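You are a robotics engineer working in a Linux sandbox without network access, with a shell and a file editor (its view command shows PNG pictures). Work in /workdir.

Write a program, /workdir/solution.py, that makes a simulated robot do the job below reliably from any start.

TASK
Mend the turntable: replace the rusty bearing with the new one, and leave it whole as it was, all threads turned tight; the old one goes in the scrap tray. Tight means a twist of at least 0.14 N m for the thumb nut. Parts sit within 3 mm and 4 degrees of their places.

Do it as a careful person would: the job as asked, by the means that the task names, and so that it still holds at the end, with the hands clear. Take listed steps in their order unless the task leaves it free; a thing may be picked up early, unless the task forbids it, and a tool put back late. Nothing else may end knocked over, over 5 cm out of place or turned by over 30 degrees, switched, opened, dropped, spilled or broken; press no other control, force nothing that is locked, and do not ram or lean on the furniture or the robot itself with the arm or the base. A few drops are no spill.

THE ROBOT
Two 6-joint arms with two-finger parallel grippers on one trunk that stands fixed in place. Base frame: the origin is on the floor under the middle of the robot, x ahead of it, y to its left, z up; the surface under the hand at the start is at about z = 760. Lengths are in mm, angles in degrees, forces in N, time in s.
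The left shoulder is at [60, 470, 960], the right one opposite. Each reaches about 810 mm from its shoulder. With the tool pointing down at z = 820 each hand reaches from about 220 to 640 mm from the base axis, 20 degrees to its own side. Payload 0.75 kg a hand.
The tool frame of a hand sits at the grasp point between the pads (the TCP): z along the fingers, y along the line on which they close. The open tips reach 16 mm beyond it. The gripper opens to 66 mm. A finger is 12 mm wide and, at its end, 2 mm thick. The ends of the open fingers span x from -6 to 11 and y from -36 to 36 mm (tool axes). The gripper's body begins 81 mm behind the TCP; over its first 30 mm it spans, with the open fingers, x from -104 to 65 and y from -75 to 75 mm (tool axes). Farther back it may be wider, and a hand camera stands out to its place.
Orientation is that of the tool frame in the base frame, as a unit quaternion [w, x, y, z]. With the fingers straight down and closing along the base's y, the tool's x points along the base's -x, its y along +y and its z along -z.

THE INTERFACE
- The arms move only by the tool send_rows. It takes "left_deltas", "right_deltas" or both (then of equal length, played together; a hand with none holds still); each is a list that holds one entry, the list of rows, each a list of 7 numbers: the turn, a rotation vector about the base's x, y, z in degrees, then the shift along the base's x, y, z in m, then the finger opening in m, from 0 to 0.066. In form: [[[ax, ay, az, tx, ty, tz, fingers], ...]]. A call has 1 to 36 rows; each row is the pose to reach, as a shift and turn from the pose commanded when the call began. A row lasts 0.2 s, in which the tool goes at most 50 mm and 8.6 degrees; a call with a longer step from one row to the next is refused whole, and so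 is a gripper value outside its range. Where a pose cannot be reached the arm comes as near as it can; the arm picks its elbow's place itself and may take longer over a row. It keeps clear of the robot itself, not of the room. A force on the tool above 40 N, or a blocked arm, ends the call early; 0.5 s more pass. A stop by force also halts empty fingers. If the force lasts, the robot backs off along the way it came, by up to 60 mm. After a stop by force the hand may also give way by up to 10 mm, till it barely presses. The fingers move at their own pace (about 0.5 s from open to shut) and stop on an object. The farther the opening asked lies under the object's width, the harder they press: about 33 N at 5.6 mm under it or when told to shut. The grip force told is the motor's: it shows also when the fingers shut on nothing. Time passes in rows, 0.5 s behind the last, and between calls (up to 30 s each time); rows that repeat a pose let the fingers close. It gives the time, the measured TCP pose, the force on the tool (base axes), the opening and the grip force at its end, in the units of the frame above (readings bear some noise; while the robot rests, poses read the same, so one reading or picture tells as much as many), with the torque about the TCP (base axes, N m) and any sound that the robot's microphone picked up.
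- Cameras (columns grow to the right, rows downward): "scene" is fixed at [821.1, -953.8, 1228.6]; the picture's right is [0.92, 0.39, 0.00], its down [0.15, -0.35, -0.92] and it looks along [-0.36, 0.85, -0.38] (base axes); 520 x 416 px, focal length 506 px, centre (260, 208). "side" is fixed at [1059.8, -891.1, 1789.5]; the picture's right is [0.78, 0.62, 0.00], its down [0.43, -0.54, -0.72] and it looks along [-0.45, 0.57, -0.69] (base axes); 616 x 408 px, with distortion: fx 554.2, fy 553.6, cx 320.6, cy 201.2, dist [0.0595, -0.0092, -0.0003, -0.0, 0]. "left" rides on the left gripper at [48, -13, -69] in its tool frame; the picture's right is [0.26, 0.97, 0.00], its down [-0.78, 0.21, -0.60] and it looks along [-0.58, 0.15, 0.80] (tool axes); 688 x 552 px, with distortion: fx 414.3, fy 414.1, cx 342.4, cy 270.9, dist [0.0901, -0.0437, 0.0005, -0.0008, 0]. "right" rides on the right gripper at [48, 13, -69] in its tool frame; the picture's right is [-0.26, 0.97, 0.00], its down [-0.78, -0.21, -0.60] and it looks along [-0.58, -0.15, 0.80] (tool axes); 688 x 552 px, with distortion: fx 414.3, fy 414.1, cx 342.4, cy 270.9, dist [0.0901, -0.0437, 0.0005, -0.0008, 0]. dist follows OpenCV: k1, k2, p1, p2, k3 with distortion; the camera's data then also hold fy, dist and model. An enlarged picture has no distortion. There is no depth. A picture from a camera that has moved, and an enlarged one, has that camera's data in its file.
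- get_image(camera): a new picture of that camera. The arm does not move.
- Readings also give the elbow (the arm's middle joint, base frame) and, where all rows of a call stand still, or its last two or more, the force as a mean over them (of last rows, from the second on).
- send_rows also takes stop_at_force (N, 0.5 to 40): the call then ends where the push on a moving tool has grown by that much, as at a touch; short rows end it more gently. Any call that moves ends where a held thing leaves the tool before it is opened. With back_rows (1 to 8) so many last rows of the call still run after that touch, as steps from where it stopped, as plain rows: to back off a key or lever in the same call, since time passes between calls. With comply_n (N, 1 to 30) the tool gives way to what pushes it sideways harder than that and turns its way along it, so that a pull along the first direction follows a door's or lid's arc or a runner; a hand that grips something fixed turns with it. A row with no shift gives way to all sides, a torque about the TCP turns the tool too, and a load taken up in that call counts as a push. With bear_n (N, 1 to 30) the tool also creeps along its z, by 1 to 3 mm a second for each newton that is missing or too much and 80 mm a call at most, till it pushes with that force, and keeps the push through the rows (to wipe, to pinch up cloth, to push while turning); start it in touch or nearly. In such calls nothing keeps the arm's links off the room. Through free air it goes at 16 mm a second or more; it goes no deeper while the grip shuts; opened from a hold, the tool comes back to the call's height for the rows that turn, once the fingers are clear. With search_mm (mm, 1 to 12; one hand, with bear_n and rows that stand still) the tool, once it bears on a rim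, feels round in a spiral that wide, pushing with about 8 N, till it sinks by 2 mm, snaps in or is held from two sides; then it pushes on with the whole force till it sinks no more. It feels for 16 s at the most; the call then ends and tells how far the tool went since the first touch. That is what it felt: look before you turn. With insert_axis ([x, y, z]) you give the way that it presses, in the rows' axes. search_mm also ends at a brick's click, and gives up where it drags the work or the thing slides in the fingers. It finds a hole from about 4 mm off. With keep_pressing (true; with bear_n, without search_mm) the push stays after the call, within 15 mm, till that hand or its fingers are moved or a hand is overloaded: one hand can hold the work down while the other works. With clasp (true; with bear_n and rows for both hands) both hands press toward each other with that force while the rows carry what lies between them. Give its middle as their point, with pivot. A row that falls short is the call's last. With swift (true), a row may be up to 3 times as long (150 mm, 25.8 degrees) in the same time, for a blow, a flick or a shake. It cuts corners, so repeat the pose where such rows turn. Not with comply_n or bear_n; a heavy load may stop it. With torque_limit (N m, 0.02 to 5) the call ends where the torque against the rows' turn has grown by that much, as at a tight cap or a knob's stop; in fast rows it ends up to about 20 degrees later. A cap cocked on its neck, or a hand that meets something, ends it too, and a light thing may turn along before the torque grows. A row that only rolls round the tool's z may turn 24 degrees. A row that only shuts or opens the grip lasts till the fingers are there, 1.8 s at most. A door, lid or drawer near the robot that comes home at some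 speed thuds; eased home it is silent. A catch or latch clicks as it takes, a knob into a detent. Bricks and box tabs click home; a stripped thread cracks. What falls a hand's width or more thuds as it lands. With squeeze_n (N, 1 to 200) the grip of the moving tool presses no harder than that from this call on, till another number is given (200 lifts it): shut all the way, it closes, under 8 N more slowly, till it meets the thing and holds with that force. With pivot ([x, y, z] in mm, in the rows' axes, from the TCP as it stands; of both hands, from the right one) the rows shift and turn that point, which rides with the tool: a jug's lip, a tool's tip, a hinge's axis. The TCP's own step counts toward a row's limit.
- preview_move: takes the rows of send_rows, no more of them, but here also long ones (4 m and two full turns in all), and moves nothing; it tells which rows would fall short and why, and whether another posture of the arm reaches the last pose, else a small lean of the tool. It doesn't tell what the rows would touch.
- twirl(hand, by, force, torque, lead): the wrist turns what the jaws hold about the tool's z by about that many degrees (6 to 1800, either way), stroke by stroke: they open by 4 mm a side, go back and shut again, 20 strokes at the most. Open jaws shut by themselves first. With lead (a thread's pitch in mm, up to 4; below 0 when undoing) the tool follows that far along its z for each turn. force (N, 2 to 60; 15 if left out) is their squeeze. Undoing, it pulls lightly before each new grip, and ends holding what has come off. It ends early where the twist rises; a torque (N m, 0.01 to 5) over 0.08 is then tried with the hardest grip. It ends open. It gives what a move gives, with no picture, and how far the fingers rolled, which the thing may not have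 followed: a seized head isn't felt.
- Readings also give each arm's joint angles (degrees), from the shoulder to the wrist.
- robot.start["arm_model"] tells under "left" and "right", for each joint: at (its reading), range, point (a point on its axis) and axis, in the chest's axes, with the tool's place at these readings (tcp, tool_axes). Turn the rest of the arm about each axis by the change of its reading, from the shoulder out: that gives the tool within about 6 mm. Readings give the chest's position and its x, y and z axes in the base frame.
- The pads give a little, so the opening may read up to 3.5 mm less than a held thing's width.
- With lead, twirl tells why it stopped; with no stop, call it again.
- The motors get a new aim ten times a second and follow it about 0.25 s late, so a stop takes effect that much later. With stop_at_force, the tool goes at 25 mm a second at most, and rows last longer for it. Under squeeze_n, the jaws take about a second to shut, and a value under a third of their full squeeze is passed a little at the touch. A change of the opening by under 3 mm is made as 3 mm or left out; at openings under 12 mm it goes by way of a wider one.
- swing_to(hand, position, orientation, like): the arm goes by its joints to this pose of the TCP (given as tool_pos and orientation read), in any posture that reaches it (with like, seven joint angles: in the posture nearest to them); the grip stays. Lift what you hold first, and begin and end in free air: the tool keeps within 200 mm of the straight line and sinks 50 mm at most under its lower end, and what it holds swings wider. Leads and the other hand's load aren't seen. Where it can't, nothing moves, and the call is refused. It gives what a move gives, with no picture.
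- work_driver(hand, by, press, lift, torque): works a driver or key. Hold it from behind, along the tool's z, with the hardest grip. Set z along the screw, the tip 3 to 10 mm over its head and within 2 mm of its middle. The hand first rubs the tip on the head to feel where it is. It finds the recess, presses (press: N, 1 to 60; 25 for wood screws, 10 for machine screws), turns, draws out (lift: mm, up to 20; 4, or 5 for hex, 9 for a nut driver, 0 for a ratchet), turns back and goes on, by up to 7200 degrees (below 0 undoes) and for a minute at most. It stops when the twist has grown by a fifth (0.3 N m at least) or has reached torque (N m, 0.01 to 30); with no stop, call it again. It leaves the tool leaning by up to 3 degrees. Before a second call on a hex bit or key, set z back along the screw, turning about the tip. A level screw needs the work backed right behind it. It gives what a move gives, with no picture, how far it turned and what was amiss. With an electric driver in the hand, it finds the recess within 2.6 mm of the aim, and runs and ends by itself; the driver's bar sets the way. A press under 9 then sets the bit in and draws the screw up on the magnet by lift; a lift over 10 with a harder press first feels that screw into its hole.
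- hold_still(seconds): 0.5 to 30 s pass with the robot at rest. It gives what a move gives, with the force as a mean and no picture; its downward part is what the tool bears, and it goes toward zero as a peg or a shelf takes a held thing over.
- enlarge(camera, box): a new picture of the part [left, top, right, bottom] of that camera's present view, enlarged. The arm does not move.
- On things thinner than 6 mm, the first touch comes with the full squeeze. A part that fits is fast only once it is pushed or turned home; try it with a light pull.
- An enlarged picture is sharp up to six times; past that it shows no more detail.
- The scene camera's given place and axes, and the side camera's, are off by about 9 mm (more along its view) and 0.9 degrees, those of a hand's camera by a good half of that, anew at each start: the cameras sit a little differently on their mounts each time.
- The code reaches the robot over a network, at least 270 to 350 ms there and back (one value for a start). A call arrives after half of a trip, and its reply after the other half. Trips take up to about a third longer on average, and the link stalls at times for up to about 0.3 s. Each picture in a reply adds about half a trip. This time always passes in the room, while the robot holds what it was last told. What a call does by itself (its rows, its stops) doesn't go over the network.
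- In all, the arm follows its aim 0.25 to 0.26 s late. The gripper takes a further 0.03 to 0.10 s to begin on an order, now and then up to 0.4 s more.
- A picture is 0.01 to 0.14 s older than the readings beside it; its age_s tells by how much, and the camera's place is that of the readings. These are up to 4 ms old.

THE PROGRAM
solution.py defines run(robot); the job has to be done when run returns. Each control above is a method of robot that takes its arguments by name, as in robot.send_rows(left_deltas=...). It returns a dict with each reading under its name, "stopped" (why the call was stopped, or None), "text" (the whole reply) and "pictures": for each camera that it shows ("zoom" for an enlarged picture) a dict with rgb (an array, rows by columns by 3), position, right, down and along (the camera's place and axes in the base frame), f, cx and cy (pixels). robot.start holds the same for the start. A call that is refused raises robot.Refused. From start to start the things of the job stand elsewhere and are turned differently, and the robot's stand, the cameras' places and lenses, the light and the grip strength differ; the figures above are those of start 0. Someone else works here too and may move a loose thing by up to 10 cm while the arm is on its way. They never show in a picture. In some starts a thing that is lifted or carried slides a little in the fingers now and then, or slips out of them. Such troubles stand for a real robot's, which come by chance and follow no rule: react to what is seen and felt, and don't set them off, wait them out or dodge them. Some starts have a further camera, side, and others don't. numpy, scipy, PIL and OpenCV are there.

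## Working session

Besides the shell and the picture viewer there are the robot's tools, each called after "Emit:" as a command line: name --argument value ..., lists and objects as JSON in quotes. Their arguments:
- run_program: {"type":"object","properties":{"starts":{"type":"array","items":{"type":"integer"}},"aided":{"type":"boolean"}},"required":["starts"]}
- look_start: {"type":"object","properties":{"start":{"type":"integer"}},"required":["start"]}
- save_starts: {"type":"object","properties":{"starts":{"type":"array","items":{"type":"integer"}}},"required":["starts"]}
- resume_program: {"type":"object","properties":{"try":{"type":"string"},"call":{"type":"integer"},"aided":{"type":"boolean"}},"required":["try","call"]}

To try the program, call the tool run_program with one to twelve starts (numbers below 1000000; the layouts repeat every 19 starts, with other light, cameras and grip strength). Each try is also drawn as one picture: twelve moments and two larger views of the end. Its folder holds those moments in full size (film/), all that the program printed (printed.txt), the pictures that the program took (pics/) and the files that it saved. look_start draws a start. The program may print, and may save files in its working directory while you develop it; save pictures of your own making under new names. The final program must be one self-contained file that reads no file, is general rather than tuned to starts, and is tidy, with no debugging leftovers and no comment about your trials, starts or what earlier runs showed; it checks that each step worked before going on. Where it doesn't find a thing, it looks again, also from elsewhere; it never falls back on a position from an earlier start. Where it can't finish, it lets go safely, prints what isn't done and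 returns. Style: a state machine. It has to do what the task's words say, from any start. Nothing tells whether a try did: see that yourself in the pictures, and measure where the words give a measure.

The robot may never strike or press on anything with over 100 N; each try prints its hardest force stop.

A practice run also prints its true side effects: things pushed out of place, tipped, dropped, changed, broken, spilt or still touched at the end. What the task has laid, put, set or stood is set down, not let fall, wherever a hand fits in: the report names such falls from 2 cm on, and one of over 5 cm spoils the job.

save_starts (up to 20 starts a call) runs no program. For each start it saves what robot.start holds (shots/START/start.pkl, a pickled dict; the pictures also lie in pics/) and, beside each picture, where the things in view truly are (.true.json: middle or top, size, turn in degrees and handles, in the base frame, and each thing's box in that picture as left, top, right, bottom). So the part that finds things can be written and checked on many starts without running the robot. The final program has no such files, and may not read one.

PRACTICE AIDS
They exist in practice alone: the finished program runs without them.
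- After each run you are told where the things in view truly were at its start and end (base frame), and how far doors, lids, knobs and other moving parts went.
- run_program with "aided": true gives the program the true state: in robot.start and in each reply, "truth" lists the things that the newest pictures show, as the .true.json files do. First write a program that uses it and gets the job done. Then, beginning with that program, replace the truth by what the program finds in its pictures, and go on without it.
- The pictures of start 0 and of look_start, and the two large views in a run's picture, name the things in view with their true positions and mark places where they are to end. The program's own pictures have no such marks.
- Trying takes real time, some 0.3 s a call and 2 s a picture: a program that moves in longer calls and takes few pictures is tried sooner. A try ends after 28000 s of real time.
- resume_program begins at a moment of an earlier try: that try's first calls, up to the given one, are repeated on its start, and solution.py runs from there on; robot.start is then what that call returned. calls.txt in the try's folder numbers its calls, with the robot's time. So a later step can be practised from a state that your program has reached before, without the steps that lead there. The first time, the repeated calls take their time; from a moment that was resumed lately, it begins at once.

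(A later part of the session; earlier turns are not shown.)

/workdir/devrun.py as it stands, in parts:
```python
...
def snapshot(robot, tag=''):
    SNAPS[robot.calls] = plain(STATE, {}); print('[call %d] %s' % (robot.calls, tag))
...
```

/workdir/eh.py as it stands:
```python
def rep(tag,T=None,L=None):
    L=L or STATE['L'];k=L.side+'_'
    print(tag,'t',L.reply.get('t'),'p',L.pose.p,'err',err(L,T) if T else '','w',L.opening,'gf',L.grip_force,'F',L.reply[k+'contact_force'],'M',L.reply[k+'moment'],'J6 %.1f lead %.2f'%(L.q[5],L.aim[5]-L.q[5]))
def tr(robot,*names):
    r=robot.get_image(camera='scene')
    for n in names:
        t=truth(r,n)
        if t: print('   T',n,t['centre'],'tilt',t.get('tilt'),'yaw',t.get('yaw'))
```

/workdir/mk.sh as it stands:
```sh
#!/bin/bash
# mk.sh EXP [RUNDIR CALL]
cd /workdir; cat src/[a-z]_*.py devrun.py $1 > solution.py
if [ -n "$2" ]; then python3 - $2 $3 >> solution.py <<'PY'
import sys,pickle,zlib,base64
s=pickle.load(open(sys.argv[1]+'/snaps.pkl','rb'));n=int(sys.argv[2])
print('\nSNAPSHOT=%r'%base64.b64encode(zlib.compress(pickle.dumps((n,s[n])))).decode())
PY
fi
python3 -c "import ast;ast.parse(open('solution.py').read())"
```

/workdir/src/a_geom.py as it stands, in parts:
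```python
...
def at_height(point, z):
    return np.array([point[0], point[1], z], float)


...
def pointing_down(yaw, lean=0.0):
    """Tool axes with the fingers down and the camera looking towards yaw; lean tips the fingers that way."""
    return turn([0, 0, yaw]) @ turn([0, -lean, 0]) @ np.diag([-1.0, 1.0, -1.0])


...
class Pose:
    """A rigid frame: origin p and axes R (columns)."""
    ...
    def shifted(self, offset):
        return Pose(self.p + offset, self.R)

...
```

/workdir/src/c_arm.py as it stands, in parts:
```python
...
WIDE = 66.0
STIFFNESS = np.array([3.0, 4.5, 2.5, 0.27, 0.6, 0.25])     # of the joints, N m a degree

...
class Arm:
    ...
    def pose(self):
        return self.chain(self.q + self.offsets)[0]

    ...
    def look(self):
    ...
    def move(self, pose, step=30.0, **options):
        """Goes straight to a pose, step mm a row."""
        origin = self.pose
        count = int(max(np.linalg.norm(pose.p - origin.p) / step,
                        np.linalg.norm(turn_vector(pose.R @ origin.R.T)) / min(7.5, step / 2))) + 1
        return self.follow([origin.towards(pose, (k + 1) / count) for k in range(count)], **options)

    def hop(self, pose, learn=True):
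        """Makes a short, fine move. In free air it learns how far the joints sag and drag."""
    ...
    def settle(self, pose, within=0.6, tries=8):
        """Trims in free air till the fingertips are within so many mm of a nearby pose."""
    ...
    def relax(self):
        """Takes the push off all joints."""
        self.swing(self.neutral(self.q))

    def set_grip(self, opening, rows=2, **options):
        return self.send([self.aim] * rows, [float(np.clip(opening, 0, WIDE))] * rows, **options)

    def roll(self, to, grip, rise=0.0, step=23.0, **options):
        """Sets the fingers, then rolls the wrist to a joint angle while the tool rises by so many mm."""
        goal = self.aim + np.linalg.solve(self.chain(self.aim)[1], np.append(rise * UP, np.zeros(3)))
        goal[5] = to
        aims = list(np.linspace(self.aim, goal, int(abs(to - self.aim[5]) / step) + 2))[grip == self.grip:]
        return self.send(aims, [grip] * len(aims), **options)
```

Emit:
run_program --starts '[8]' --aided true

```text
start 8: the program ran to its end; ended at 112 s after 64 calls; force stops 0; side effects: whirler nut is still touched; picture: runs/014_start8/film.png
truly, at the start (base frame, mm): turntable foot middle [434.0, 73.0, 824.0], turned -108.0 degrees; new bearing middle [374.0, -150.0, 776.0], turned -100.0 degrees; turntable plate middle [434.0, 73.0, 843.0], turned -108.0 degrees; wooden bat middle [434.0, 73.0, 867.0], turned -108.0 degrees; thumb nut middle [434.0, 73.0, 872.0], turned -108.0 degrees; rusty bearing middle [434.0, 73.0, 816.0], turned -108.0 degrees; whirler scrap top [462.0, -177.0, 774.0], turned -90.0 degrees; scrap tray middle [462.0, -177.0, 783.0], turned -90.0 degrees; repair board middle [401.0, 47.0, 778.0], turned -90.0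 degrees
truly, at the end (base frame, mm): turntable foot middle [432.0, 75.0, 825.0], turned -108.0 degrees; new bearing middle [374.0, -150.0, 776.0], turned -100.0 degrees; turntable plate middle [432.0, 75.0, 845.0], turned -108.0 degrees; wooden bat middle [476.0, 283.0, 806.0], turned -109.0 degrees; thumb nut middle [432.0, 75.0, 879.0], turned 69.0 degrees; rusty bearing middle [432.0, 75.0, 817.0], turned -108.0 degrees; whirler scrap top [463.0, -177.0, 774.0], turned -90.0 degrees; repair board middle [401.0, 47.0, 778.0], turned -90.0 degrees; scrap tray middle [463.0, -177.0, 783.0], turned -90.0 degrees; painted plate middle [699.0, -18.0, 771.0], turned -90.0 degrees; phone middle [659.0, 283.0, 765.0], turned -126.0 degrees; palette middle [799.0, 142.0, 766.0], turned -52.0 degrees
8 -0.37  1.51 -0.15 -0.36 -0.14] w 56.2 gf 32.1 F [3.8, -0.6, 2.6] M [0.27, 0.29, -0.04] J6 -2.3 lead -0.14
open t 45.6 p [495.12 338.08 824.02] err  w 64.3 gf 0.1 F [5.8, -1.7, -1.6] M [-0.01, 0.3, -0.01] J6 -2.4 lead 0.01
[call 37] over nut
True 41
nut t 60.8 p [437.32  81.23 884.11] err [ 0.35 -0.06 -0.39  0.12 -0.21 -0.11] w 36.3 gf 0.1 F [5.2, -4.2, -4.9] M [0.27, 0.13, -0.01] J6 -158.3 lead 0.26
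rolled t 65.0 p [437.16  80.59 885.87] err  w 26.4 gf 31.8 F [-12.7, 13.0, -7.7] M [-0.16, -0.12, 0.0] J6 164.2 lead 0.80
rise 1.7541150015389348
   T thumb nut [434.0, 73.0, 873.0] tilt 0 yaw -144.0
   T turntable foot [434.0, 73.0, 824.0] tilt 0 yaw -108.0
True 45
nut t 71.0 p [437.35  81.2  886.11] err [ 0.38 -0.08  0.48  0.02 -0.31 -1.  ] w 35.4 gf 0.1 F [-1.6, 3.1, -2.4] M [-0.1, 0.03, 0.04] J6 -159.2 lead -0.80
rolled t 75.2 p [437.45  81.28 886.82] err  w 26.8 gf 31.8 F [-3.2, 4.0, -0.2] M [-0.19, -0.05, -0.03] J6 164.1 lead 0.90
rise 0.713425352797799
   T thumb nut [434.0, 73.0, 874.0] tilt 0 yaw -180.0
   T turntable foot [434.0, 73.0, 824.0] tilt 0 yaw -108.0
True 49
nut t 81.2 p [437.06  81.84 886.76] err [ 0.09  0.56  0.    0.24 -0.23 -1.43] w 34.9 gf 0.0 F [0.5, -0.1, -0.4] M [0.06, 0.17, 0.05] J6 -159.6 lead -0.40
rolled t 85.7 p [437.31  81.6  887.63] err  w 26.8 gf 31.9 F [8.7, -9.1, 3.5] M [-0.02, 0.11, -0.09] J6 164.4 lead 0.60
rise 0.873250073469876
   T thumb nut [434.0, 73.0, 875.0] tilt 0 yaw 144.0
   T turntable foot [434.0, 73.0, 824.0] tilt 0 yaw -108.0
True 56
nut t 95.2 p [436.46  81.67 887.14] err [-0.51  0.39 -0.75  0.12  0.05 -0.03] w 34.9 gf 0.0 F [-16.5, 17.9, -3.0] M [-0.12, -0.27, 0.03] J6 -158.3 lead -0.25
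rolled t 99.6 p [437.31  81.77 888.01] err  w 26.4 gf 32.2 F [4.1, -3.7, 9.4] M [0.1, 0.07, -0.1] J6 164.6 lead 0.40
rise 0.861294553005223
   T thumb nut [434.0, 73.0, 876.0] tilt 0 yaw 104.0
   T turntable foot [434.0, 73.0, 824.0] tilt 0 yaw -108.0
True 60
nut t 105.6 p [437.64  81.34 889.04] err [ 0.67  0.05  0.02  0.29 -0.06 -0.97] w 35.2 gf 0.2 F [-3.7, 4.8, -2.8] M [-0.16, -0.2, 0.01] J6 -159.2 lead -0.80
rolled t 109.8 p [437.58  81.35 889.9 ] err  w 26.2 gf 32.1 F [1.3, -0.6, -0.3] M [0.22, 0.36, -0.03] J6 164.2 lead 0.80
rise 0.8631659336281245
[call 61] rolled 4
pull t 111.0 p [435.15  83.34 891.51] err  w 26.2 gf 32.1 F [-20.6, 20.4, -20.1] M [-0.21, -0.13, 0.04] J6 164.4 lead 0.03
   T thumb nut [432.0, 75.0, 879.0] tilt 0 yaw 69.0
   T turntable foot [432.0, 75.0, 825.0] tilt 0 yaw -108.0
[call 64] nut free
```

```bash
cd /workdir; cat runs/014*/printed.txt | cut -c1-170
```

```text
mount True [ 50.91  -8.67 -69.85] [-0.24  0.51  0.2 ]
    [436.93  81.24 878.  ] [0. 0. 1.] [ 0.   -0.08 -0.07 -2.13  0.22  0.02]
    [436.92  81.22 878.19] [ 0. -0.  1.] [-0.34 -0.31  0.64 -2.44 -0.66 -4.67]
    [436.97  81.28 878.01] [0. 0. 1.] [ 0.11 -0.75  1.43 -2.52 -0.86 -1.07]
[436.67  81.29 877.71] [436.91  81.35 877.92]
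True
down t 24.9 p [456.9  127.2  898.31] err [-0.07 -0.55 -0.7   0.   -0.1   0.03] w 61.0 gf 0.0 F [3.9, -3.8, 5.9] M [0.24, 0.14, 0.04] J6 21.7 lead -0.36
True
down t 26.0 p [456.95 127.29 886.05] err [-0.02 -0.46 -0.96 -0.01 -0.12 -0.06] w 60.9 gf 0.0 F [3.6, -2.7, 5.6] M [0.19, 0.2, 0.0] J6 21.6 lead -0.30
shut t 27.5 p [456.89 127.84 884.86] err [-0.07  0.09 -2.15  0.01 -0.07 -0.01] w 56.2 gf 31.8 F [0.0, -0.1, 6.4] M [0.03, 0.07, 0.0] J6 21.6 lead -0.30
up t 28.7 p [456.29 126.08 892.34] err [-0.67 -1.67 -1.66 -0.45  0.58  0.18] w 56.2 gf 32.0 F [1.5, -1.8, -9.7] M [0.06, -0.22, 0.04] J6 21.5 lead -0.20
up t 29.8 p [456.05 126.03 902.39] err [-0.91 -1.72 -1.62 -0.58  0.58  0.19] w 56.2 gf 32.2 F [-0.9, 0.5, -10.0] M [-0.1, -0.25, 0.0] J6 21.5 lead 0.26
up t 31.0 p [455.92 125.76 927.9 ] err [-1.04 -1.98 -1.11 -0.57  0.57  0.29] w 56.2 gf 32.4 F [-1.7, 0.5, -10.7] M [-0.13, -0.2, 0.01] J6 21.7 lead 0.06
over t 36.2 p [497.4  335.36 839.03] err [ 3.43 -1.39  3.03 -0.69 -0.35  0.06] w 56.2 gf 32.1 F [3.1, -1.8, 3.5] M [0.18, 0.25, 0.05] J6 -2.6 lead 0.20
over t 41.9 p [493.65 336.52 837.2 ] err [-0.32 -0.22  1.2   0.08  0.1   0.02] w 56.2 gf 31.9 F [9.2, -2.6, -9.2] M [0.1, -0.35, 0.0] J6 -2.0 lead 0.07
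set t 43.0 p [495.15 336.37 824.51] err [ 1.18 -0.37  1.51 -0.15 -0.36 -0.14] w 56.2 gf 32.1 F [3.8, -0.6, 2.6] M [0.27, 0.29, -0.04] J6 -2.3 lead -0.14
open t 45.6 p [495.12 338.08 824.02] err  w 64.3 gf 0.1 F [5.8, -1.7, -1.6] M [-0.01, 0.3, -0.01] J6 -2.4 lead 0.01
[call 37] over nut
True 41
nut t 60.8 p [437.32  81.23 884.11] err [ 0.35 -0.06 -0.39  0.12 -0.21 -0.11] w 36.3 gf 0.1 F [5.2, -4.2, -4.9] M [0.27, 0.13, -0.01] J6 -158.3 lead 0.26
rolled t 65.0 p [437.16  80.59 885.87] err  w 26.4 gf 31.8 F [-12.7, 13.0, -7.7] M [-0.16, -0.12, 0.0] J6 164.2 lead 0.80
rise 1.7541150015389348
   T thumb nut [434.0, 73.0, 873.0] tilt 0 yaw -144.0
   T turntable foot [434.0, 73.0, 824.0] tilt 0 yaw -108.0
True 45
nut t 71.0 p [437.35  81.2  886.11] err [ 0.38 -0.08  0.48  0.02 -0.31 -1.  ] w 35.4 gf 0.1 F [-1.6, 3.1, -2.4] M [-0.1, 0.03, 0.04] J6 -159.2 lead -0.80
rolled t 75.2 p [437.45  81.28 886.82] err  w 26.8 gf 31.8 F [-3.2, 4.0, -0.2] M [-0.19, -0.05, -0.03] J6 164.1 lead 0.90
rise 0.713425352797799
   T thumb nut [434.0, 73.0, 874.0] tilt 0 yaw -180.0
   T turntable foot [434.0, 73.0, 824.0] tilt 0 yaw -108.0
True 49
nut t 81.2 p [437.06  81.84 886.76] err [ 0.09  0.56  0.    0.24 -0.23 -1.43] w 34.9 gf 0.0 F [0.5, -0.1, -0.4] M [0.06, 0.17, 0.05] J6 -159.6 lead -0.40
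rolled t 85.7 p [437.31  81.6  887.63] err  w 26.8 gf 31.9 F [8.7, -9.1, 3.5] M [-0.02, 0.11, -0.09] J6 164.4 lead 0.60
rise 0.873250073469876
   T thumb nut [434.0, 73.0, 875.0] tilt 0 yaw 144.0
   T turntable foot [434.0, 73.0, 824.0] tilt 0 yaw -108.0
True 56
nut t 95.2 p [436.46  81.67 887.14] err [-0.51  0.39 -0.75  0.12  0.05 -0.03] w 34.9 gf 0.0 F [-16.5, 17.9, -3.0] M [-0.12, -0.27, 0.03] J6 -158.3 lead -0.25
rolled t 99.6 p [437.31  81.77 888.01] err  w 26.4 gf 32.2 F [4.1, -3.7, 9.4] M [0.1, 0.07, -0.1] J6 164.6 lead 0.40
rise 0.861294553005223
   T thumb nut [434.0, 73.0, 876.0] tilt 0 yaw 104.0
   T turntable foot [434.0, 73.0, 824.0] tilt 0 yaw -108.0
True 60
nut t 105.6 p [437.64  81.34 889.04] err [ 0.67  0.05  0.02  0.29 -0.06 -0.97] w 35.2 gf 0.2 F [-3.7, 4.8, -2.8] M [-0.16, -0.2, 0.01] J6 -159.2 lead -0.80
rolled t 109.8 p [437.58  81.35 889.9 ] err  w 26.2 gf 32.1 F [1.3, -0.6, -0.3] M [0.22, 0.36, -0.03] J6 164.2 lead 0.80
rise 0.8631659336281245
[call 61] rolled 4
pull t 111.0 p [435.15  83.34 891.51] err  w 26.2 gf 32.1 F [-20.6, 20.4, -20.1] M [-0.21, -0.13, 0.04] J6 164.4 lead 0.03
   T thumb nut [432.0, 75.0, 879.0] tilt 0 yaw 69.0
   T turntable foot [432.0, 75.0, 825.0] tilt 0 yaw -108.0
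[call 64] nut free
```

```bash
cd /workdir
sed -i 's/STIFFNESS = np.array(\[3.0, 4.5, 2.5, 0.27, 0.6, 0.25\])/STIFFNESS = np.array([3.0, 4.0, 2.5, 2.0, 0.8, 0.25])/' src/c_arm.py
cat eh.py > e11.py; cat >> e11.py <<'EOF'
def main(robot):
    L=STATE['L'];place=STATE['place'];Rg=pointing_down(-45-160);z=884.5+5*1.13
    for k in range(5,13):
        L.relax();L.roll(-160,35);tr(robot,'thumb nut','turntable foot');L.look()
        T=Pose(at_height(place,z),Rg);print(L.settle(T,0.8),robot.calls);rep('nut',T)
        z0=L.pose.p[2];L.roll(165,0);rep('rolled');z1=L.pose.p[2];print('rise',z1-z0);z+=1.0
        tr(robot,'thumb nut','turntable foot');snapshot(robot,'rolled %d'%k)
        if z1-z0<0.3 and k>6: break
EOF
./mk.sh e11.py runs/014_start8 61
```

```text
(no output)
```

Emit:
resume_program --try "014_start8" --call 61 --aided true

```text
start 8: the program ran to its end; ended at 176 s after 38 calls; force stops 0; side effects: whirler nut is still touched; picture: runs/015_start8/film.png
truly, at the start (base frame, mm): turntable foot middle [434.0, 73.0, 824.0], turned -108.0 degrees; new bearing middle [374.0, -150.0, 776.0], turned -100.0 degrees; turntable plate middle [434.0, 73.0, 843.0], turned -108.0 degrees; wooden bat middle [434.0, 73.0, 867.0], turned -108.0 degrees; thumb nut middle [434.0, 73.0, 872.0], turned -108.0 degrees; rusty bearing middle [434.0, 73.0, 816.0], turned -108.0 degrees; whirler scrap top [462.0, -177.0, 774.0], turned -90.0 degrees; scrap tray middle [462.0, -177.0, 783.0], turned -90.0 degrees; repair board middle [401.0, 47.0, 778.0], turned -90.0 degrees
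truly, at the end (base frame, mm): turntable foot middle [434.0, 73.0, 824.0], turned -108.0 degrees; new bearing middle [374.0, -150.0, 776.0], turned -100.0 degrees; turntable plate middle [434.0, 72.0, 843.0], turned -108.0 degrees; wooden bat middle [476.0, 283.0, 806.0], turned -109.0 degrees; thumb nut middle [434.0, 73.0, 880.0], turned -112.0 degrees; rusty bearing middle [434.0, 72.0, 816.0], turned -108.0 degrees; whirler scrap top [463.0, -177.0, 774.0], turned -90.0 degrees; repair board middle [401.0, 47.0, 778.0], turned -90.0 degrees; scrap tray middle [463.0, -177.0, 783.0], turned -90.0 degrees; painted plate middle [699.0, -18.0, 771.0], turned -90.0 degrees; phone middle [659.0, 283.0, 765.0], turned -126.0 degrees; palette middle [799.0, 142.0, 766.0], turned -52.0 degrees
59.6 lead -0.37
rolled t 120.7 p [437.51  81.29 891.94] err  w 26.7 gf 31.8 F [4.6, -2.7, 0.6] M [0.19, 0.32, -0.06] J6 164.2 lead 0.80
rise 0.9282842076802353
   T thumb nut [434.0, 73.0, 879.0] tilt 0 yaw 34.0
   T turntable foot [434.0, 73.0, 824.0] tilt 0 yaw -108.0
[call 67] rolled 5
   T thumb nut [434.0, 73.0, 879.0] tilt 0 yaw 34.0
   T turntable foot [434.0, 73.0, 824.0] tilt 0 yaw -108.0
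True 74
nut t 131.2 p [437.3   81.52 891.24] err [ 0.33  0.23  0.09 -0.01 -0.06  0.13] w 34.6 gf 0.1 F [18.6, -20.2, 0.6] M [0.21, 0.25, 0.01] J6 -158.2 lead -0.35
rolled t 135.5 p [437.41  81.33 891.93] err  w 26.8 gf 32.0 F [17.1, -19.3, -0.5] M [0.19, 0.23, -0.02] J6 164.4 lead 0.60
rise 0.6898129449913313
   T thumb nut [434.0, 72.0, 880.0] tilt 1 yaw -3.0
   T turntable foot [434.0, 73.0, 824.0] tilt 0 yaw -108.0
[call 76] rolled 6
   T thumb nut [434.0, 72.0, 879.0] tilt 0 yaw -4.0
   T turntable foot [434.0, 73.0, 824.0] tilt 0 yaw -108.0
True 82
nut t 144.8 p [436.97  81.85 891.39] err [ 0.    0.56 -0.76  0.11  0.05  0.23] w 34.9 gf 0.1 F [-1.6, 0.8, -7.7] M [-0.19, -0.24, -0.02] J6 -158.1 lead 0.05
rolled t 149.3 p [437.33  81.99 893.69] err  w 26.7 gf 31.5 F [2.3, -2.9, -6.0] M [0.08, 0.09, -0.05] J6 164.5 lead 0.50
rise 2.298958965935185
   T thumb nut [434.0, 72.0, 882.0] tilt 0 yaw -41.0
   T turntable foot [434.0, 73.0, 824.0] tilt 0 yaw -108.0
[call 84] rolled 7
   T thumb nut [434.0, 72.0, 879.0] tilt 0 yaw -41.0
   T turntable foot [434.0, 73.0, 824.0] tilt 0 yaw -108.0
True 91
nut t 159.8 p [436.77  80.56 893.12] err [-0.2  -0.72 -0.03 -0.19 -0.1  -0.03] w 34.6 gf 0.1 F [19.0, -19.9, -0.9] M [0.25, 0.17, -0.01] J6 -158.3 lead -0.29
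rolled t 164.1 p [437.3   81.51 894.24] err  w 26.2 gf 32.0 F [3.0, -2.3, 0.2] M [-0.25, -0.17, 0.03] J6 164.5 lead 0.50
rise 1.112435493047201
   T thumb nut [434.0, 73.0, 880.0] tilt 0 yaw -78.0
   T turntable foot [434.0, 73.0, 824.0] tilt 0 yaw -108.0
[call 93] rolled 8
   T thumb nut [434.0, 72.0, 879.0] tilt 0 yaw -78.0
   T turntable foot [434.0, 73.0, 824.0] tilt 0 yaw -108.0
True 97
nut t 169.9 p [436.48  81.47 894.91] err [-0.49  0.19  0.76 -0.3   0.17 -1.24] w 35.2 gf 0.1 F [0.5, -1.1, -2.2] M [-0.2, -0.22, 0.01] J6 -159.7 lead -0.30
rolled t 175.3 p [437.1   81.54 895.15] err  w 26.4 gf 32.0 F [1.3, -0.6, -0.1] M [-0.14, 0.01, 0.01] J6 164.3 lead 0.70
rise 0.23851619108074829
   T thumb nut [434.0, 73.0, 880.0] tilt 0 yaw -112.0
   T turntable foot [434.0, 73.0, 824.0] tilt 0 yaw -108.0
[call 99] rolled 9
```

```bash
cd /workdir; cat runs/015*/printed.txt | cut -c1-170
```

```text
   T thumb nut [434.0, 73.0, 878.0] tilt 0 yaw 69.0
   T turntable foot [434.0, 73.0, 824.0] tilt 0 yaw -108.0
True 65
nut t 115.2 p [436.63  80.79 891.01] err [-0.34 -0.5   0.86  0.46  0.06 -1.54] w 35.2 gf 0.0 F [-6.7, 7.9, -3.4] M [-0.12, -0.23, 0.03] J6 -159.6 lead -0.37
rolled t 120.7 p [437.51  81.29 891.94] err  w 26.7 gf 31.8 F [4.6, -2.7, 0.6] M [0.19, 0.32, -0.06] J6 164.2 lead 0.80
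rise 0.9282842076802353
   T thumb nut [434.0, 73.0, 879.0] tilt 0 yaw 34.0
   T turntable foot [434.0, 73.0, 824.0] tilt 0 yaw -108.0
[call 67] rolled 5
   T thumb nut [434.0, 73.0, 879.0] tilt 0 yaw 34.0
   T turntable foot [434.0, 73.0, 824.0] tilt 0 yaw -108.0
True 74
nut t 131.2 p [437.3   81.52 891.24] err [ 0.33  0.23  0.09 -0.01 -0.06  0.13] w 34.6 gf 0.1 F [18.6, -20.2, 0.6] M [0.21, 0.25, 0.01] J6 -158.2 lead -0.35
rolled t 135.5 p [437.41  81.33 891.93] err  w 26.8 gf 32.0 F [17.1, -19.3, -0.5] M [0.19, 0.23, -0.02] J6 164.4 lead 0.60
rise 0.6898129449913313
   T thumb nut [434.0, 72.0, 880.0] tilt 1 yaw -3.0
   T turntable foot [434.0, 73.0, 824.0] tilt 0 yaw -108.0
[call 76] rolled 6
   T thumb nut [434.0, 72.0, 879.0] tilt 0 yaw -4.0
   T turntable foot [434.0, 73.0, 824.0] tilt 0 yaw -108.0
True 82
nut t 144.8 p [436.97  81.85 891.39] err [ 0.    0.56 -0.76  0.11  0.05  0.23] w 34.9 gf 0.1 F [-1.6, 0.8, -7.7] M [-0.19, -0.24, -0.02] J6 -158.1 lead 0.05
rolled t 149.3 p [437.33  81.99 893.69] err  w 26.7 gf 31.5 F [2.3, -2.9, -6.0] M [0.08, 0.09, -0.05] J6 164.5 lead 0.50
rise 2.298958965935185
   T thumb nut [434.0, 72.0, 882.0] tilt 0 yaw -41.0
   T turntable foot [434.0, 73.0, 824.0] tilt 0 yaw -108.0
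[call 84] rolled 7
   T thumb nut [434.0, 72.0, 879.0] tilt 0 yaw -41.0
   T turntable foot [434.0, 73.0, 824.0] tilt 0 yaw -108.0
True 91
nut t 159.8 p [436.77  80.56 893.12] err [-0.2  -0.72 -0.03 -0.19 -0.1  -0.03] w 34.6 gf 0.1 F [19.0, -19.9, -0.9] M [0.25, 0.17, -0.01] J6 -158.3 lead -0.29
rolled t 164.1 p [437.3   81.51 894.24] err  w 26.2 gf 32.0 F [3.0, -2.3, 0.2] M [-0.25, -0.17, 0.03] J6 164.5 lead 0.50
rise 1.112435493047201
   T thumb nut [434.0, 73.0, 880.0] tilt 0 yaw -78.0
   T turntable foot [434.0, 73.0, 824.0] tilt 0 yaw -108.0
[call 93] rolled 8
   T thumb nut [434.0, 72.0, 879.0] tilt 0 yaw -78.0
   T turntable foot [434.0, 73.0, 824.0] tilt 0 yaw -108.0
True 97
nut t 169.9 p [436.48  81.47 894.91] err [-0.49  0.19  0.76 -0.3   0.17 -1.24] w 35.2 gf 0.1 F [0.5, -1.1, -2.2] M [-0.2, -0.22, 0.01] J6 -159.7 lead -0.30
rolled t 175.3 p [437.1   81.54 895.15] err  w 26.4 gf 32.0 F [1.3, -0.6, -0.1] M [-0.14, 0.01, 0.01] J6 164.3 lead 0.70
rise 0.23851619108074829
   T thumb nut [434.0, 73.0, 880.0] tilt 0 yaw -112.0
   T turntable foot [434.0, 73.0, 824.0] tilt 0 yaw -108.0
[call 99] rolled 9
```

```bash
cd /workdir
head -3 runs/015_start8/calls.txt; tail -2 runs/015_start8/calls.txt
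cat eh.py > e12.py; cat >> e12.py <<'EOF'
def views(L,p,ds):
    for d,yaw in ds:
        L.move(Pose(p+d,pointing_down(yaw)));L.look()
def main(robot):
    L=STATE['L'];place=STATE['place'];b=STATE['b'];c=STATE['c'];G=at_height(place-c,0)
    L.look();L.hop(L.pose.shifted([0,0,10]),False);rep('lift');L.look();L.hop(L.pose.shifted([0,0,10]));L.look();L.roll(0,0)
    Rg=pointing_down(-45);spot=np.array([b[0]-20,b[1]+135,770])+G
    hold=L.pose.p[2]-20-2  
    L.move(Pose(at_height(spot,915),Rg));L.look();L.move(Pose(at_height(spot,800),Rg));L.look()
    T=Pose(at_height(spot,789),Rg);L.settle(T,1);rep('nut set',T);L.hop(L.pose.shifted([0,0,-3]),False);rep('nut set',T);tr(robot,'thumb nut');L.relax();L.set_grip(40);L.look()
    L.move(Pose(at_height(spot,830),Rg));L.look();L.move(Pose(at_height(spot,930),Rg));L.set_grip(56);tr(robot,'thumb nut');STATE['nut']=spot
    views(L,place,[([-50,0,60],0),([0,0,30],-45)])
    for z in (890,874.5):
        T=Pose(at_height(place,z)+Rg@[-2.9,0,0],Rg);print(L.settle(T,0.7));rep('plate',T)
    L.look();L.set_grip(0);rep('shut',T);snapshot(robot,'plate gripped');L.look();L.load=2.5;L.load_centre=np.zeros(3)
    P=L.pose
    for z in (5,15,30,45,60,75):
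        T=P.shifted([0,0,z]);L.hop(T,False);rep('up',T);tr(robot,'turntable plate','turntable foot','rusty bearing')
    L.look();spot=np.array([b[0]-75,b[1]+225,770])+G;STATE['plate']=spot
    L.move(Pose(at_height(spot,950),Rg));L.move(Pose(at_height(spot,835),Rg));L.look()
    T=Pose(at_height(spot,829),Rg);L.settle(T,1);rep('over',T);T=Pose(at_height(spot,821),Rg);L.hop(T,False);rep('set',T);L.load=0;L.relax();L.set_grip(56)
    L.move(Pose(at_height(spot,870),Rg));L.look();L.move(Pose(at_height(spot,930),Rg));tr(robot,'turntable plate');snapshot(robot,'plate down')
    views(L,place,[([-50,0,50],0),([0,60,30],-90),([0,0,20],-45),([0,0,-15],-45)])
    for z in (845,828.5):
        T=Pose(at_height(place,z)+Rg@[-2.9,0,0],Rg);print(L.settle(T,0.7));rep('bearing',T)
    L.look();L.set_grip(0);rep('shut',T);snapshot(robot,'bearing gripped');L.look();L.load=0.5
    P=L.pose
    for z in (4,12,25,40,55,70,85):
        T=P.shifted([0,0,z]);L.hop(T,False);rep('up',T);tr(robot,'turntable foot','rusty bearing');L.look()
    snapshot(robot,'bearing off')
    views(L,place,[([0,25,35],-45),([-30,0,30],0)])
EOF
./mk.sh e12.py runs/015_start8 99
```

```text
1 1.0 s swing_to
2 2.9 s send_rows
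3 4.0 s swing_to
98 175.3 s send_rows
99 175.8 s get_image
```

Emit:
resume_program --try "015_start8" --call 99 --aided true

```text
start 8: the program ran to its end; ended at 299 s after 114 calls; force stops 0; side effects: whirler rusty is still touched; picture: runs/016_start8/film.png
truly, at the start (base frame, mm): turntable foot middle [434.0, 73.0, 824.0], turned -108.0 degrees; new bearing middle [374.0, -150.0, 776.0], turned -100.0 degrees; turntable plate middle [434.0, 73.0, 843.0], turned -108.0 degrees; wooden bat middle [434.0, 73.0, 867.0], turned -108.0 degrees; thumb nut middle [434.0, 73.0, 872.0], turned -108.0 degrees; rusty bearing middle [434.0, 73.0, 816.0], turned -108.0 degrees; whirler scrap top [462.0, -177.0, 774.0], turned -90.0 degrees; scrap tray middle [462.0, -177.0, 783.0], turned -90.0 degrees; repair board middle [401.0, 47.0, 778.0], turned -90.0 degrees
truly, at the end (base frame, mm): turntable foot middle [434.0, 73.0, 824.0], turned -108.0 degrees; new bearing middle [374.0, -150.0, 776.0], turned -100.0 degrees; turntable plate middle [331.0, 270.0, 792.0], turned -109.0 degrees; wooden bat middle [476.0, 283.0, 806.0], turned -109.0 degrees; thumb nut middle [385.0, 180.0, 776.0], turned 86.0 degrees; rusty bearing middle [402.0, 71.0, 899.0], turned -63.0 degrees; whirler scrap top [463.0, -177.0, 774.0], turned -90.0 degrees; repair board middle [401.0, 47.0, 778.0], turned -90.0 degrees; scrap tray middle [463.0, -177.0, 783.0], turned -90.0 degrees; painted plate middle [699.0, -18.0, 771.0], turned -90.0 degrees; phone middle [659.0, 283.0, 765.0], turned -126.0 degrees; palette middle [799.0, 142.0, 766.0], turned -52.0 degrees
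ntable plate [331.0, 270.0, 792.0] tilt 0 yaw -109.0
[call 174] plate down
True
bearing t 273.8 p [438.51  79.31 844.11] err [-0.51  0.08 -0.89  0.15  0.06  0.04] w 55.6 gf 0.2 F [18.0, -18.7, -2.0] M [0.2, 0.11, -0.06] J6 1.8 lead 0.28
True
bearing t 275.1 p [438.77  79.18 828.16] err [-0.25 -0.05 -0.34  0.06 -0.03 -0.05] w 55.6 gf 0.1 F [3.6, -3.5, 4.5] M [0.23, 0.17, -0.01] J6 1.7 lead -0.14
shut t 277.2 p [438.83  79.45 827.05] err [-0.19  0.21 -1.45  0.04 -0.02 -0.01] w 33.9 gf 32.1 F [3.2, -4.9, 7.7] M [0.31, 0.26, -0.04] J6 1.7 lead -0.14
[call 187] bearing gripped
up t 278.9 p [438.53  80.09 829.61] err [-0.12  0.83 -1.19  0.14  0.12  0.02] w 33.9 gf 31.8 F [-1.2, 1.3, -9.1] M [-0.15, -0.25, -0.02] J6 1.7 lead -0.10
   T turntable foot [434.0, 73.0, 824.0] tilt 0 yaw -108.0
   T rusty bearing [433.0, 73.0, 819.0] tilt 0 yaw -108.0
up t 281.2 p [438.46  80.13 837.69] err [-0.19  0.87 -1.11  0.07  0.05  0.02] w 33.9 gf 32.2 F [-1.1, 1.1, -8.9] M [-0.22, -0.26, 0.02] J6 1.7 lead -0.10
   T turntable foot [434.0, 73.0, 824.0] tilt 0 yaw -108.0
   T rusty bearing [433.0, 73.0, 827.0] tilt 0 yaw -108.0
up t 283.4 p [438.59  79.94 851.31] err [-0.06  0.68 -0.49  0.1   0.08  0.01] w 33.9 gf 31.9 F [-2.0, 1.1, -9.5] M [-0.17, -0.2, 0.01] J6 1.7 lead -0.10
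   T turntable foot [434.0, 73.0, 824.0] tilt 0 yaw -108.0
   T rusty bearing [433.0, 73.0, 840.0] tilt 0 yaw -108.0
up t 285.6 p [439.12  80.14 865.6 ] err [ 0.48  0.88 -1.2   0.1   0.1   0.07] w 33.9 gf 32.3 F [-1.7, 1.2, -8.9] M [-0.2, -0.22, -0.02] J6 1.7 lead -0.10
   T turntable foot [434.0, 73.0, 824.0] tilt 0 yaw -108.0
   T rusty bearing [434.0, 73.0, 855.0] tilt 0 yaw -108.0
up t 287.9 p [438.79  80.34 881.43] err [ 0.15  1.08 -0.37  0.35  0.07 -0.05] w 33.9 gf 32.2 F [-0.5, 1.6, -8.5] M [-0.16, -0.23, -0.01] J6 1.7 lead -0.10
   T turntable foot [434.0, 73.0, 824.0] tilt 0 yaw -108.0
   T rusty bearing [433.0, 73.0, 871.0] tilt 0 yaw -108.0
up t 290.1 p [438.55  80.7  896.22] err [-0.1   1.44 -0.58  0.12 -0.04  0.01] w 33.9 gf 31.8 F [-1.8, 1.6, -8.2] M [-0.16, -0.27, 0.0] J6 1.7 lead -0.09
   T turntable foot [434.0, 73.0, 824.0] tilt 0 yaw -108.0
   T rusty bearing [433.0, 74.0, 885.0] tilt 0 yaw -108.0
up t 292.4 p [438.54  80.35 910.99] err [-0.11  1.09 -0.81  0.06 -0.09 -0.01] w 33.9 gf 32.1 F [-1.6, 1.1, -8.0] M [-0.09, -0.25, -0.01] J6 1.7 lead -0.09
   T turntable foot [434.0, 73.0, 824.0] tilt 0 yaw -108.0
   T rusty bearing [433.0, 74.0, 900.0] tilt 0 yaw -108.0
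[call 209] bearing off
```

```bash
cd /workdir; cat runs/016*/printed.txt | cut -c1-150 | sed 's/ M \[.*//'; ls runs/016*/pics | grep left.png | tr '\n' ' '
```

```text
lift t 177.8 p [436.74  82.03 904.1 ] err  w 26.2 gf 32.0 F [0.0, -0.3, -7.5]
nut set t 196.2 p [386.02 189.38 791.35] err [ 2.04 -0.9   2.35 -0.28 -0.49  0.12] w 26.2 gf 31.8 F [4.2, -0.8, 13.4]
nut set t 197.3 p [386.16 189.24 791.25] err [ 2.18 -1.04  2.25 -0.33 -0.54  0.22] w 26.2 gf 31.6 F [1.5, 0.1, 20.3]
   T thumb nut [385.0, 180.0, 776.0] tilt 0 yaw 86.0
   T thumb nut [385.0, 180.0, 776.0] tilt 0 yaw 86.0
True
plate t 220.2 p [438.85  79.41 888.82] err [-0.17  0.17 -1.18  0.25  0.02 -0.07] w 56.2 gf 0.1 F [18.2, -18.2, 0.2]
False
plate t 229.4 p [437.55  79.89 873.15] err [-1.48  0.66 -1.35  0.05  0.27 -0.16] w 56.2 gf 0.0 F [-0.2, -0.6, 3.6]
shut t 231.6 p [437.31  80.95 872.63] err [-1.71  1.72 -1.87  0.4   0.58 -0.11] w 41.5 gf 31.8 F [-13.1, 11.8, 0.3]
[call 147] plate gripped
up t 233.3 p [437.26  81.02 875.71] err [-0.07  0.49 -1.7   0.22  0.13  0.  ] w 41.5 gf 32.2 F [-1.1, -0.7, -10.9]
   T turntable plate [433.0, 73.0, 847.0] tilt 0 yaw -109.0
   T turntable foot [434.0, 73.0, 824.0] tilt 0 yaw -108.0
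   T rusty bearing [434.0, 72.0, 816.0] tilt 0 yaw -108.0
up t 235.0 p [437.64  81.11 885.55] err [ 0.31  0.58 -1.86  0.26  0.2   0.05] w 41.5 gf 32.2 F [-1.5, 0.9, -11.0]
   T turntable plate [433.0, 73.0, 856.0] tilt 0 yaw -109.0
   T turntable foot [434.0, 73.0, 824.0] tilt 0 yaw -108.0
   T rusty bearing [434.0, 72.0, 816.0] tilt 0 yaw -108.0
up t 236.7 p [437.46  80.99 900.19] err [ 0.14  0.46 -2.23  0.07  0.15  0.07] w 41.5 gf 31.9 F [0.2, 1.0, -12.1]
   T turntable plate [433.0, 73.0, 871.0] tilt 0 yaw -109.0
   T turntable foot [434.0, 73.0, 824.0] tilt 0 yaw -108.0
   T rusty bearing [434.0, 72.0, 816.0] tilt 0 yaw -108.0
up t 238.4 p [437.21  81.14 915.44] err [-0.12  0.61 -1.97  0.33  0.12 -0.15] w 41.5 gf 32.0 F [0.3, 1.4, -10.8]
   T turntable plate [433.0, 73.0, 886.0] tilt 0 yaw -109.0
   T turntable foot [434.0, 73.0, 824.0] tilt 0 yaw -108.0
   T rusty bearing [434.0, 72.0, 816.0] tilt 0 yaw -108.0
up t 240.1 p [437.1   80.04 931.47] err [-0.23 -0.49 -0.94  0.37  0.15 -0.04] w 41.5 gf 32.6 F [-0.9, 1.9, -9.8]
   T turntable plate [433.0, 72.0, 902.0] tilt 0 yaw -109.0
   T turntable foot [434.0, 73.0, 824.0] tilt 0 yaw -108.0
   T rusty bearing [434.0, 72.0, 816.0] tilt 0 yaw -108.0
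up t 241.8 p [437.46  80.38 944.56] err [ 0.13 -0.16 -2.85  0.15  0.2   0.08] w 41.5 gf 31.8 F [-1.0, -0.2, -10.9]
   T turntable plate [433.0, 72.0, 916.0] tilt 0 yaw -109.0
   T turntable foot [434.0, 73.0, 824.0] tilt 0 yaw -108.0
   T rusty bearing [434.0, 72.0, 816.0] tilt 0 yaw -108.0
over t 251.4 p [328.71 280.66 828.68] err [-0.27  0.37 -0.32 -0.04  0.01 -0.12] w 41.5 gf 32.2 F [2.0, -0.9, 1.5]
set t 252.5 p [329.48 279.13 822.01] err [ 0.51 -1.16  1.01 -0.05 -0.13  0.01] w 41.5 gf 32.2 F [2.9, 0.1, 3.0]
   T turntable plate [331.0, 270.0, 792.0] tilt 0 yaw -109.0
[call 174] plate down
True
bearing t 273.8 p [438.51  79.31 844.11] err [-0.51  0.08 -0.89  0.15  0.06  0.04] w 55.6 gf 0.2 F [18.0, -18.7, -2.0]
True
bearing t 275.1 p [438.77  79.18 828.16] err [-0.25 -0.05 -0.34  0.06 -0.03 -0.05] w 55.6 gf 0.1 F [3.6, -3.5, 4.5]
shut t 277.2 p [438.83  79.45 827.05] err [-0.19  0.21 -1.45  0.04 -0.02 -0.01] w 33.9 gf 32.1 F [3.2, -4.9, 7.7]
[call 187] bearing gripped
up t 278.9 p [438.53  80.09 829.61] err [-0.12  0.83 -1.19  0.14  0.12  0.02] w 33.9 gf 31.8 F [-1.2, 1.3, -9.1]
   T turntable foot [434.0, 73.0, 824.0] tilt 0 yaw -108.0
   T rusty bearing [433.0, 73.0, 819.0] tilt 0 yaw -108.0
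up t 281.2 p [438.46  80.13 837.69] err [-0.19  0.87 -1.11  0.07  0.05  0.02] w 33.9 gf 32.2 F [-1.1, 1.1, -8.9]
   T turntable foot [434.0, 73.0, 824.0] tilt 0 yaw -108.0
   T rusty bearing [433.0, 73.0, 827.0] tilt 0 yaw -108.0
up t 283.4 p [438.59  79.94 851.31] err [-0.06  0.68 -0.49  0.1   0.08  0.01] w 33.9 gf 31.9 F [-2.0, 1.1, -9.5]
   T turntable foot [434.0, 73.0, 824.0] tilt 0 yaw -108.0
   T rusty bearing [433.0, 73.0, 840.0] tilt 0 yaw -108.0
up t 285.6 p [439.12  80.14 865.6 ] err [ 0.48  0.88 -1.2   0.1   0.1   0.07] w 33.9 gf 32.3 F [-1.7, 1.2, -8.9]
   T turntable foot [434.0, 73.0, 824.0] tilt 0 yaw -108.0
   T rusty bearing [434.0, 73.0, 855.0] tilt 0 yaw -108.0
up t 287.9 p [438.79  80.34 881.43] err [ 0.15  1.08 -0.37  0.35  0.07 -0.05] w 33.9 gf 32.2 F [-0.5, 1.6, -8.5]
   T turntable foot [434.0, 73.0, 824.0] tilt 0 yaw -108.0
   T rusty bearing [433.0, 73.0, 871.0] tilt 0 yaw -108.0
up t 290.1 p [438.55  80.7  896.22] err [-0.1   1.44 -0.58  0.12 -0.04  0.01] w 33.9 gf 31.8 F [-1.8, 1.6, -8.2]
   T turntable foot [434.0, 73.0, 824.0] tilt 0 yaw -108.0
   T rusty bearing [433.0, 74.0, 885.0] tilt 0 yaw -108.0
up t 292.4 p [438.54  80.35 910.99] err [-0.11  1.09 -0.81  0.06 -0.09 -0.01] w 33.9 gf 32.1 F [-1.6, 1.1, -8.0]
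   T turntable foot [434.0, 73.0, 824.0] tilt 0 yaw -108.0
   T rusty bearing [433.0, 74.0, 900.0] tilt 0 yaw -108.0
[call 209] bearing off
128_left.png 130_left.png 132_left.png 135_left.png 138_left.png 152_left.png 154_left.png 159_left.png 161_left.png 177_left.png 180_left.png 193_left.png 196_left.png 205_left.png 209_left.png 211_left.png 213_left.png 215_left.png 220_left.png 222_left.png 225_left.png 228_left.png 231_left.png 234_left.png 237_left.png 240_left.png 243_left.png 245_left.png 247_left.png 
```

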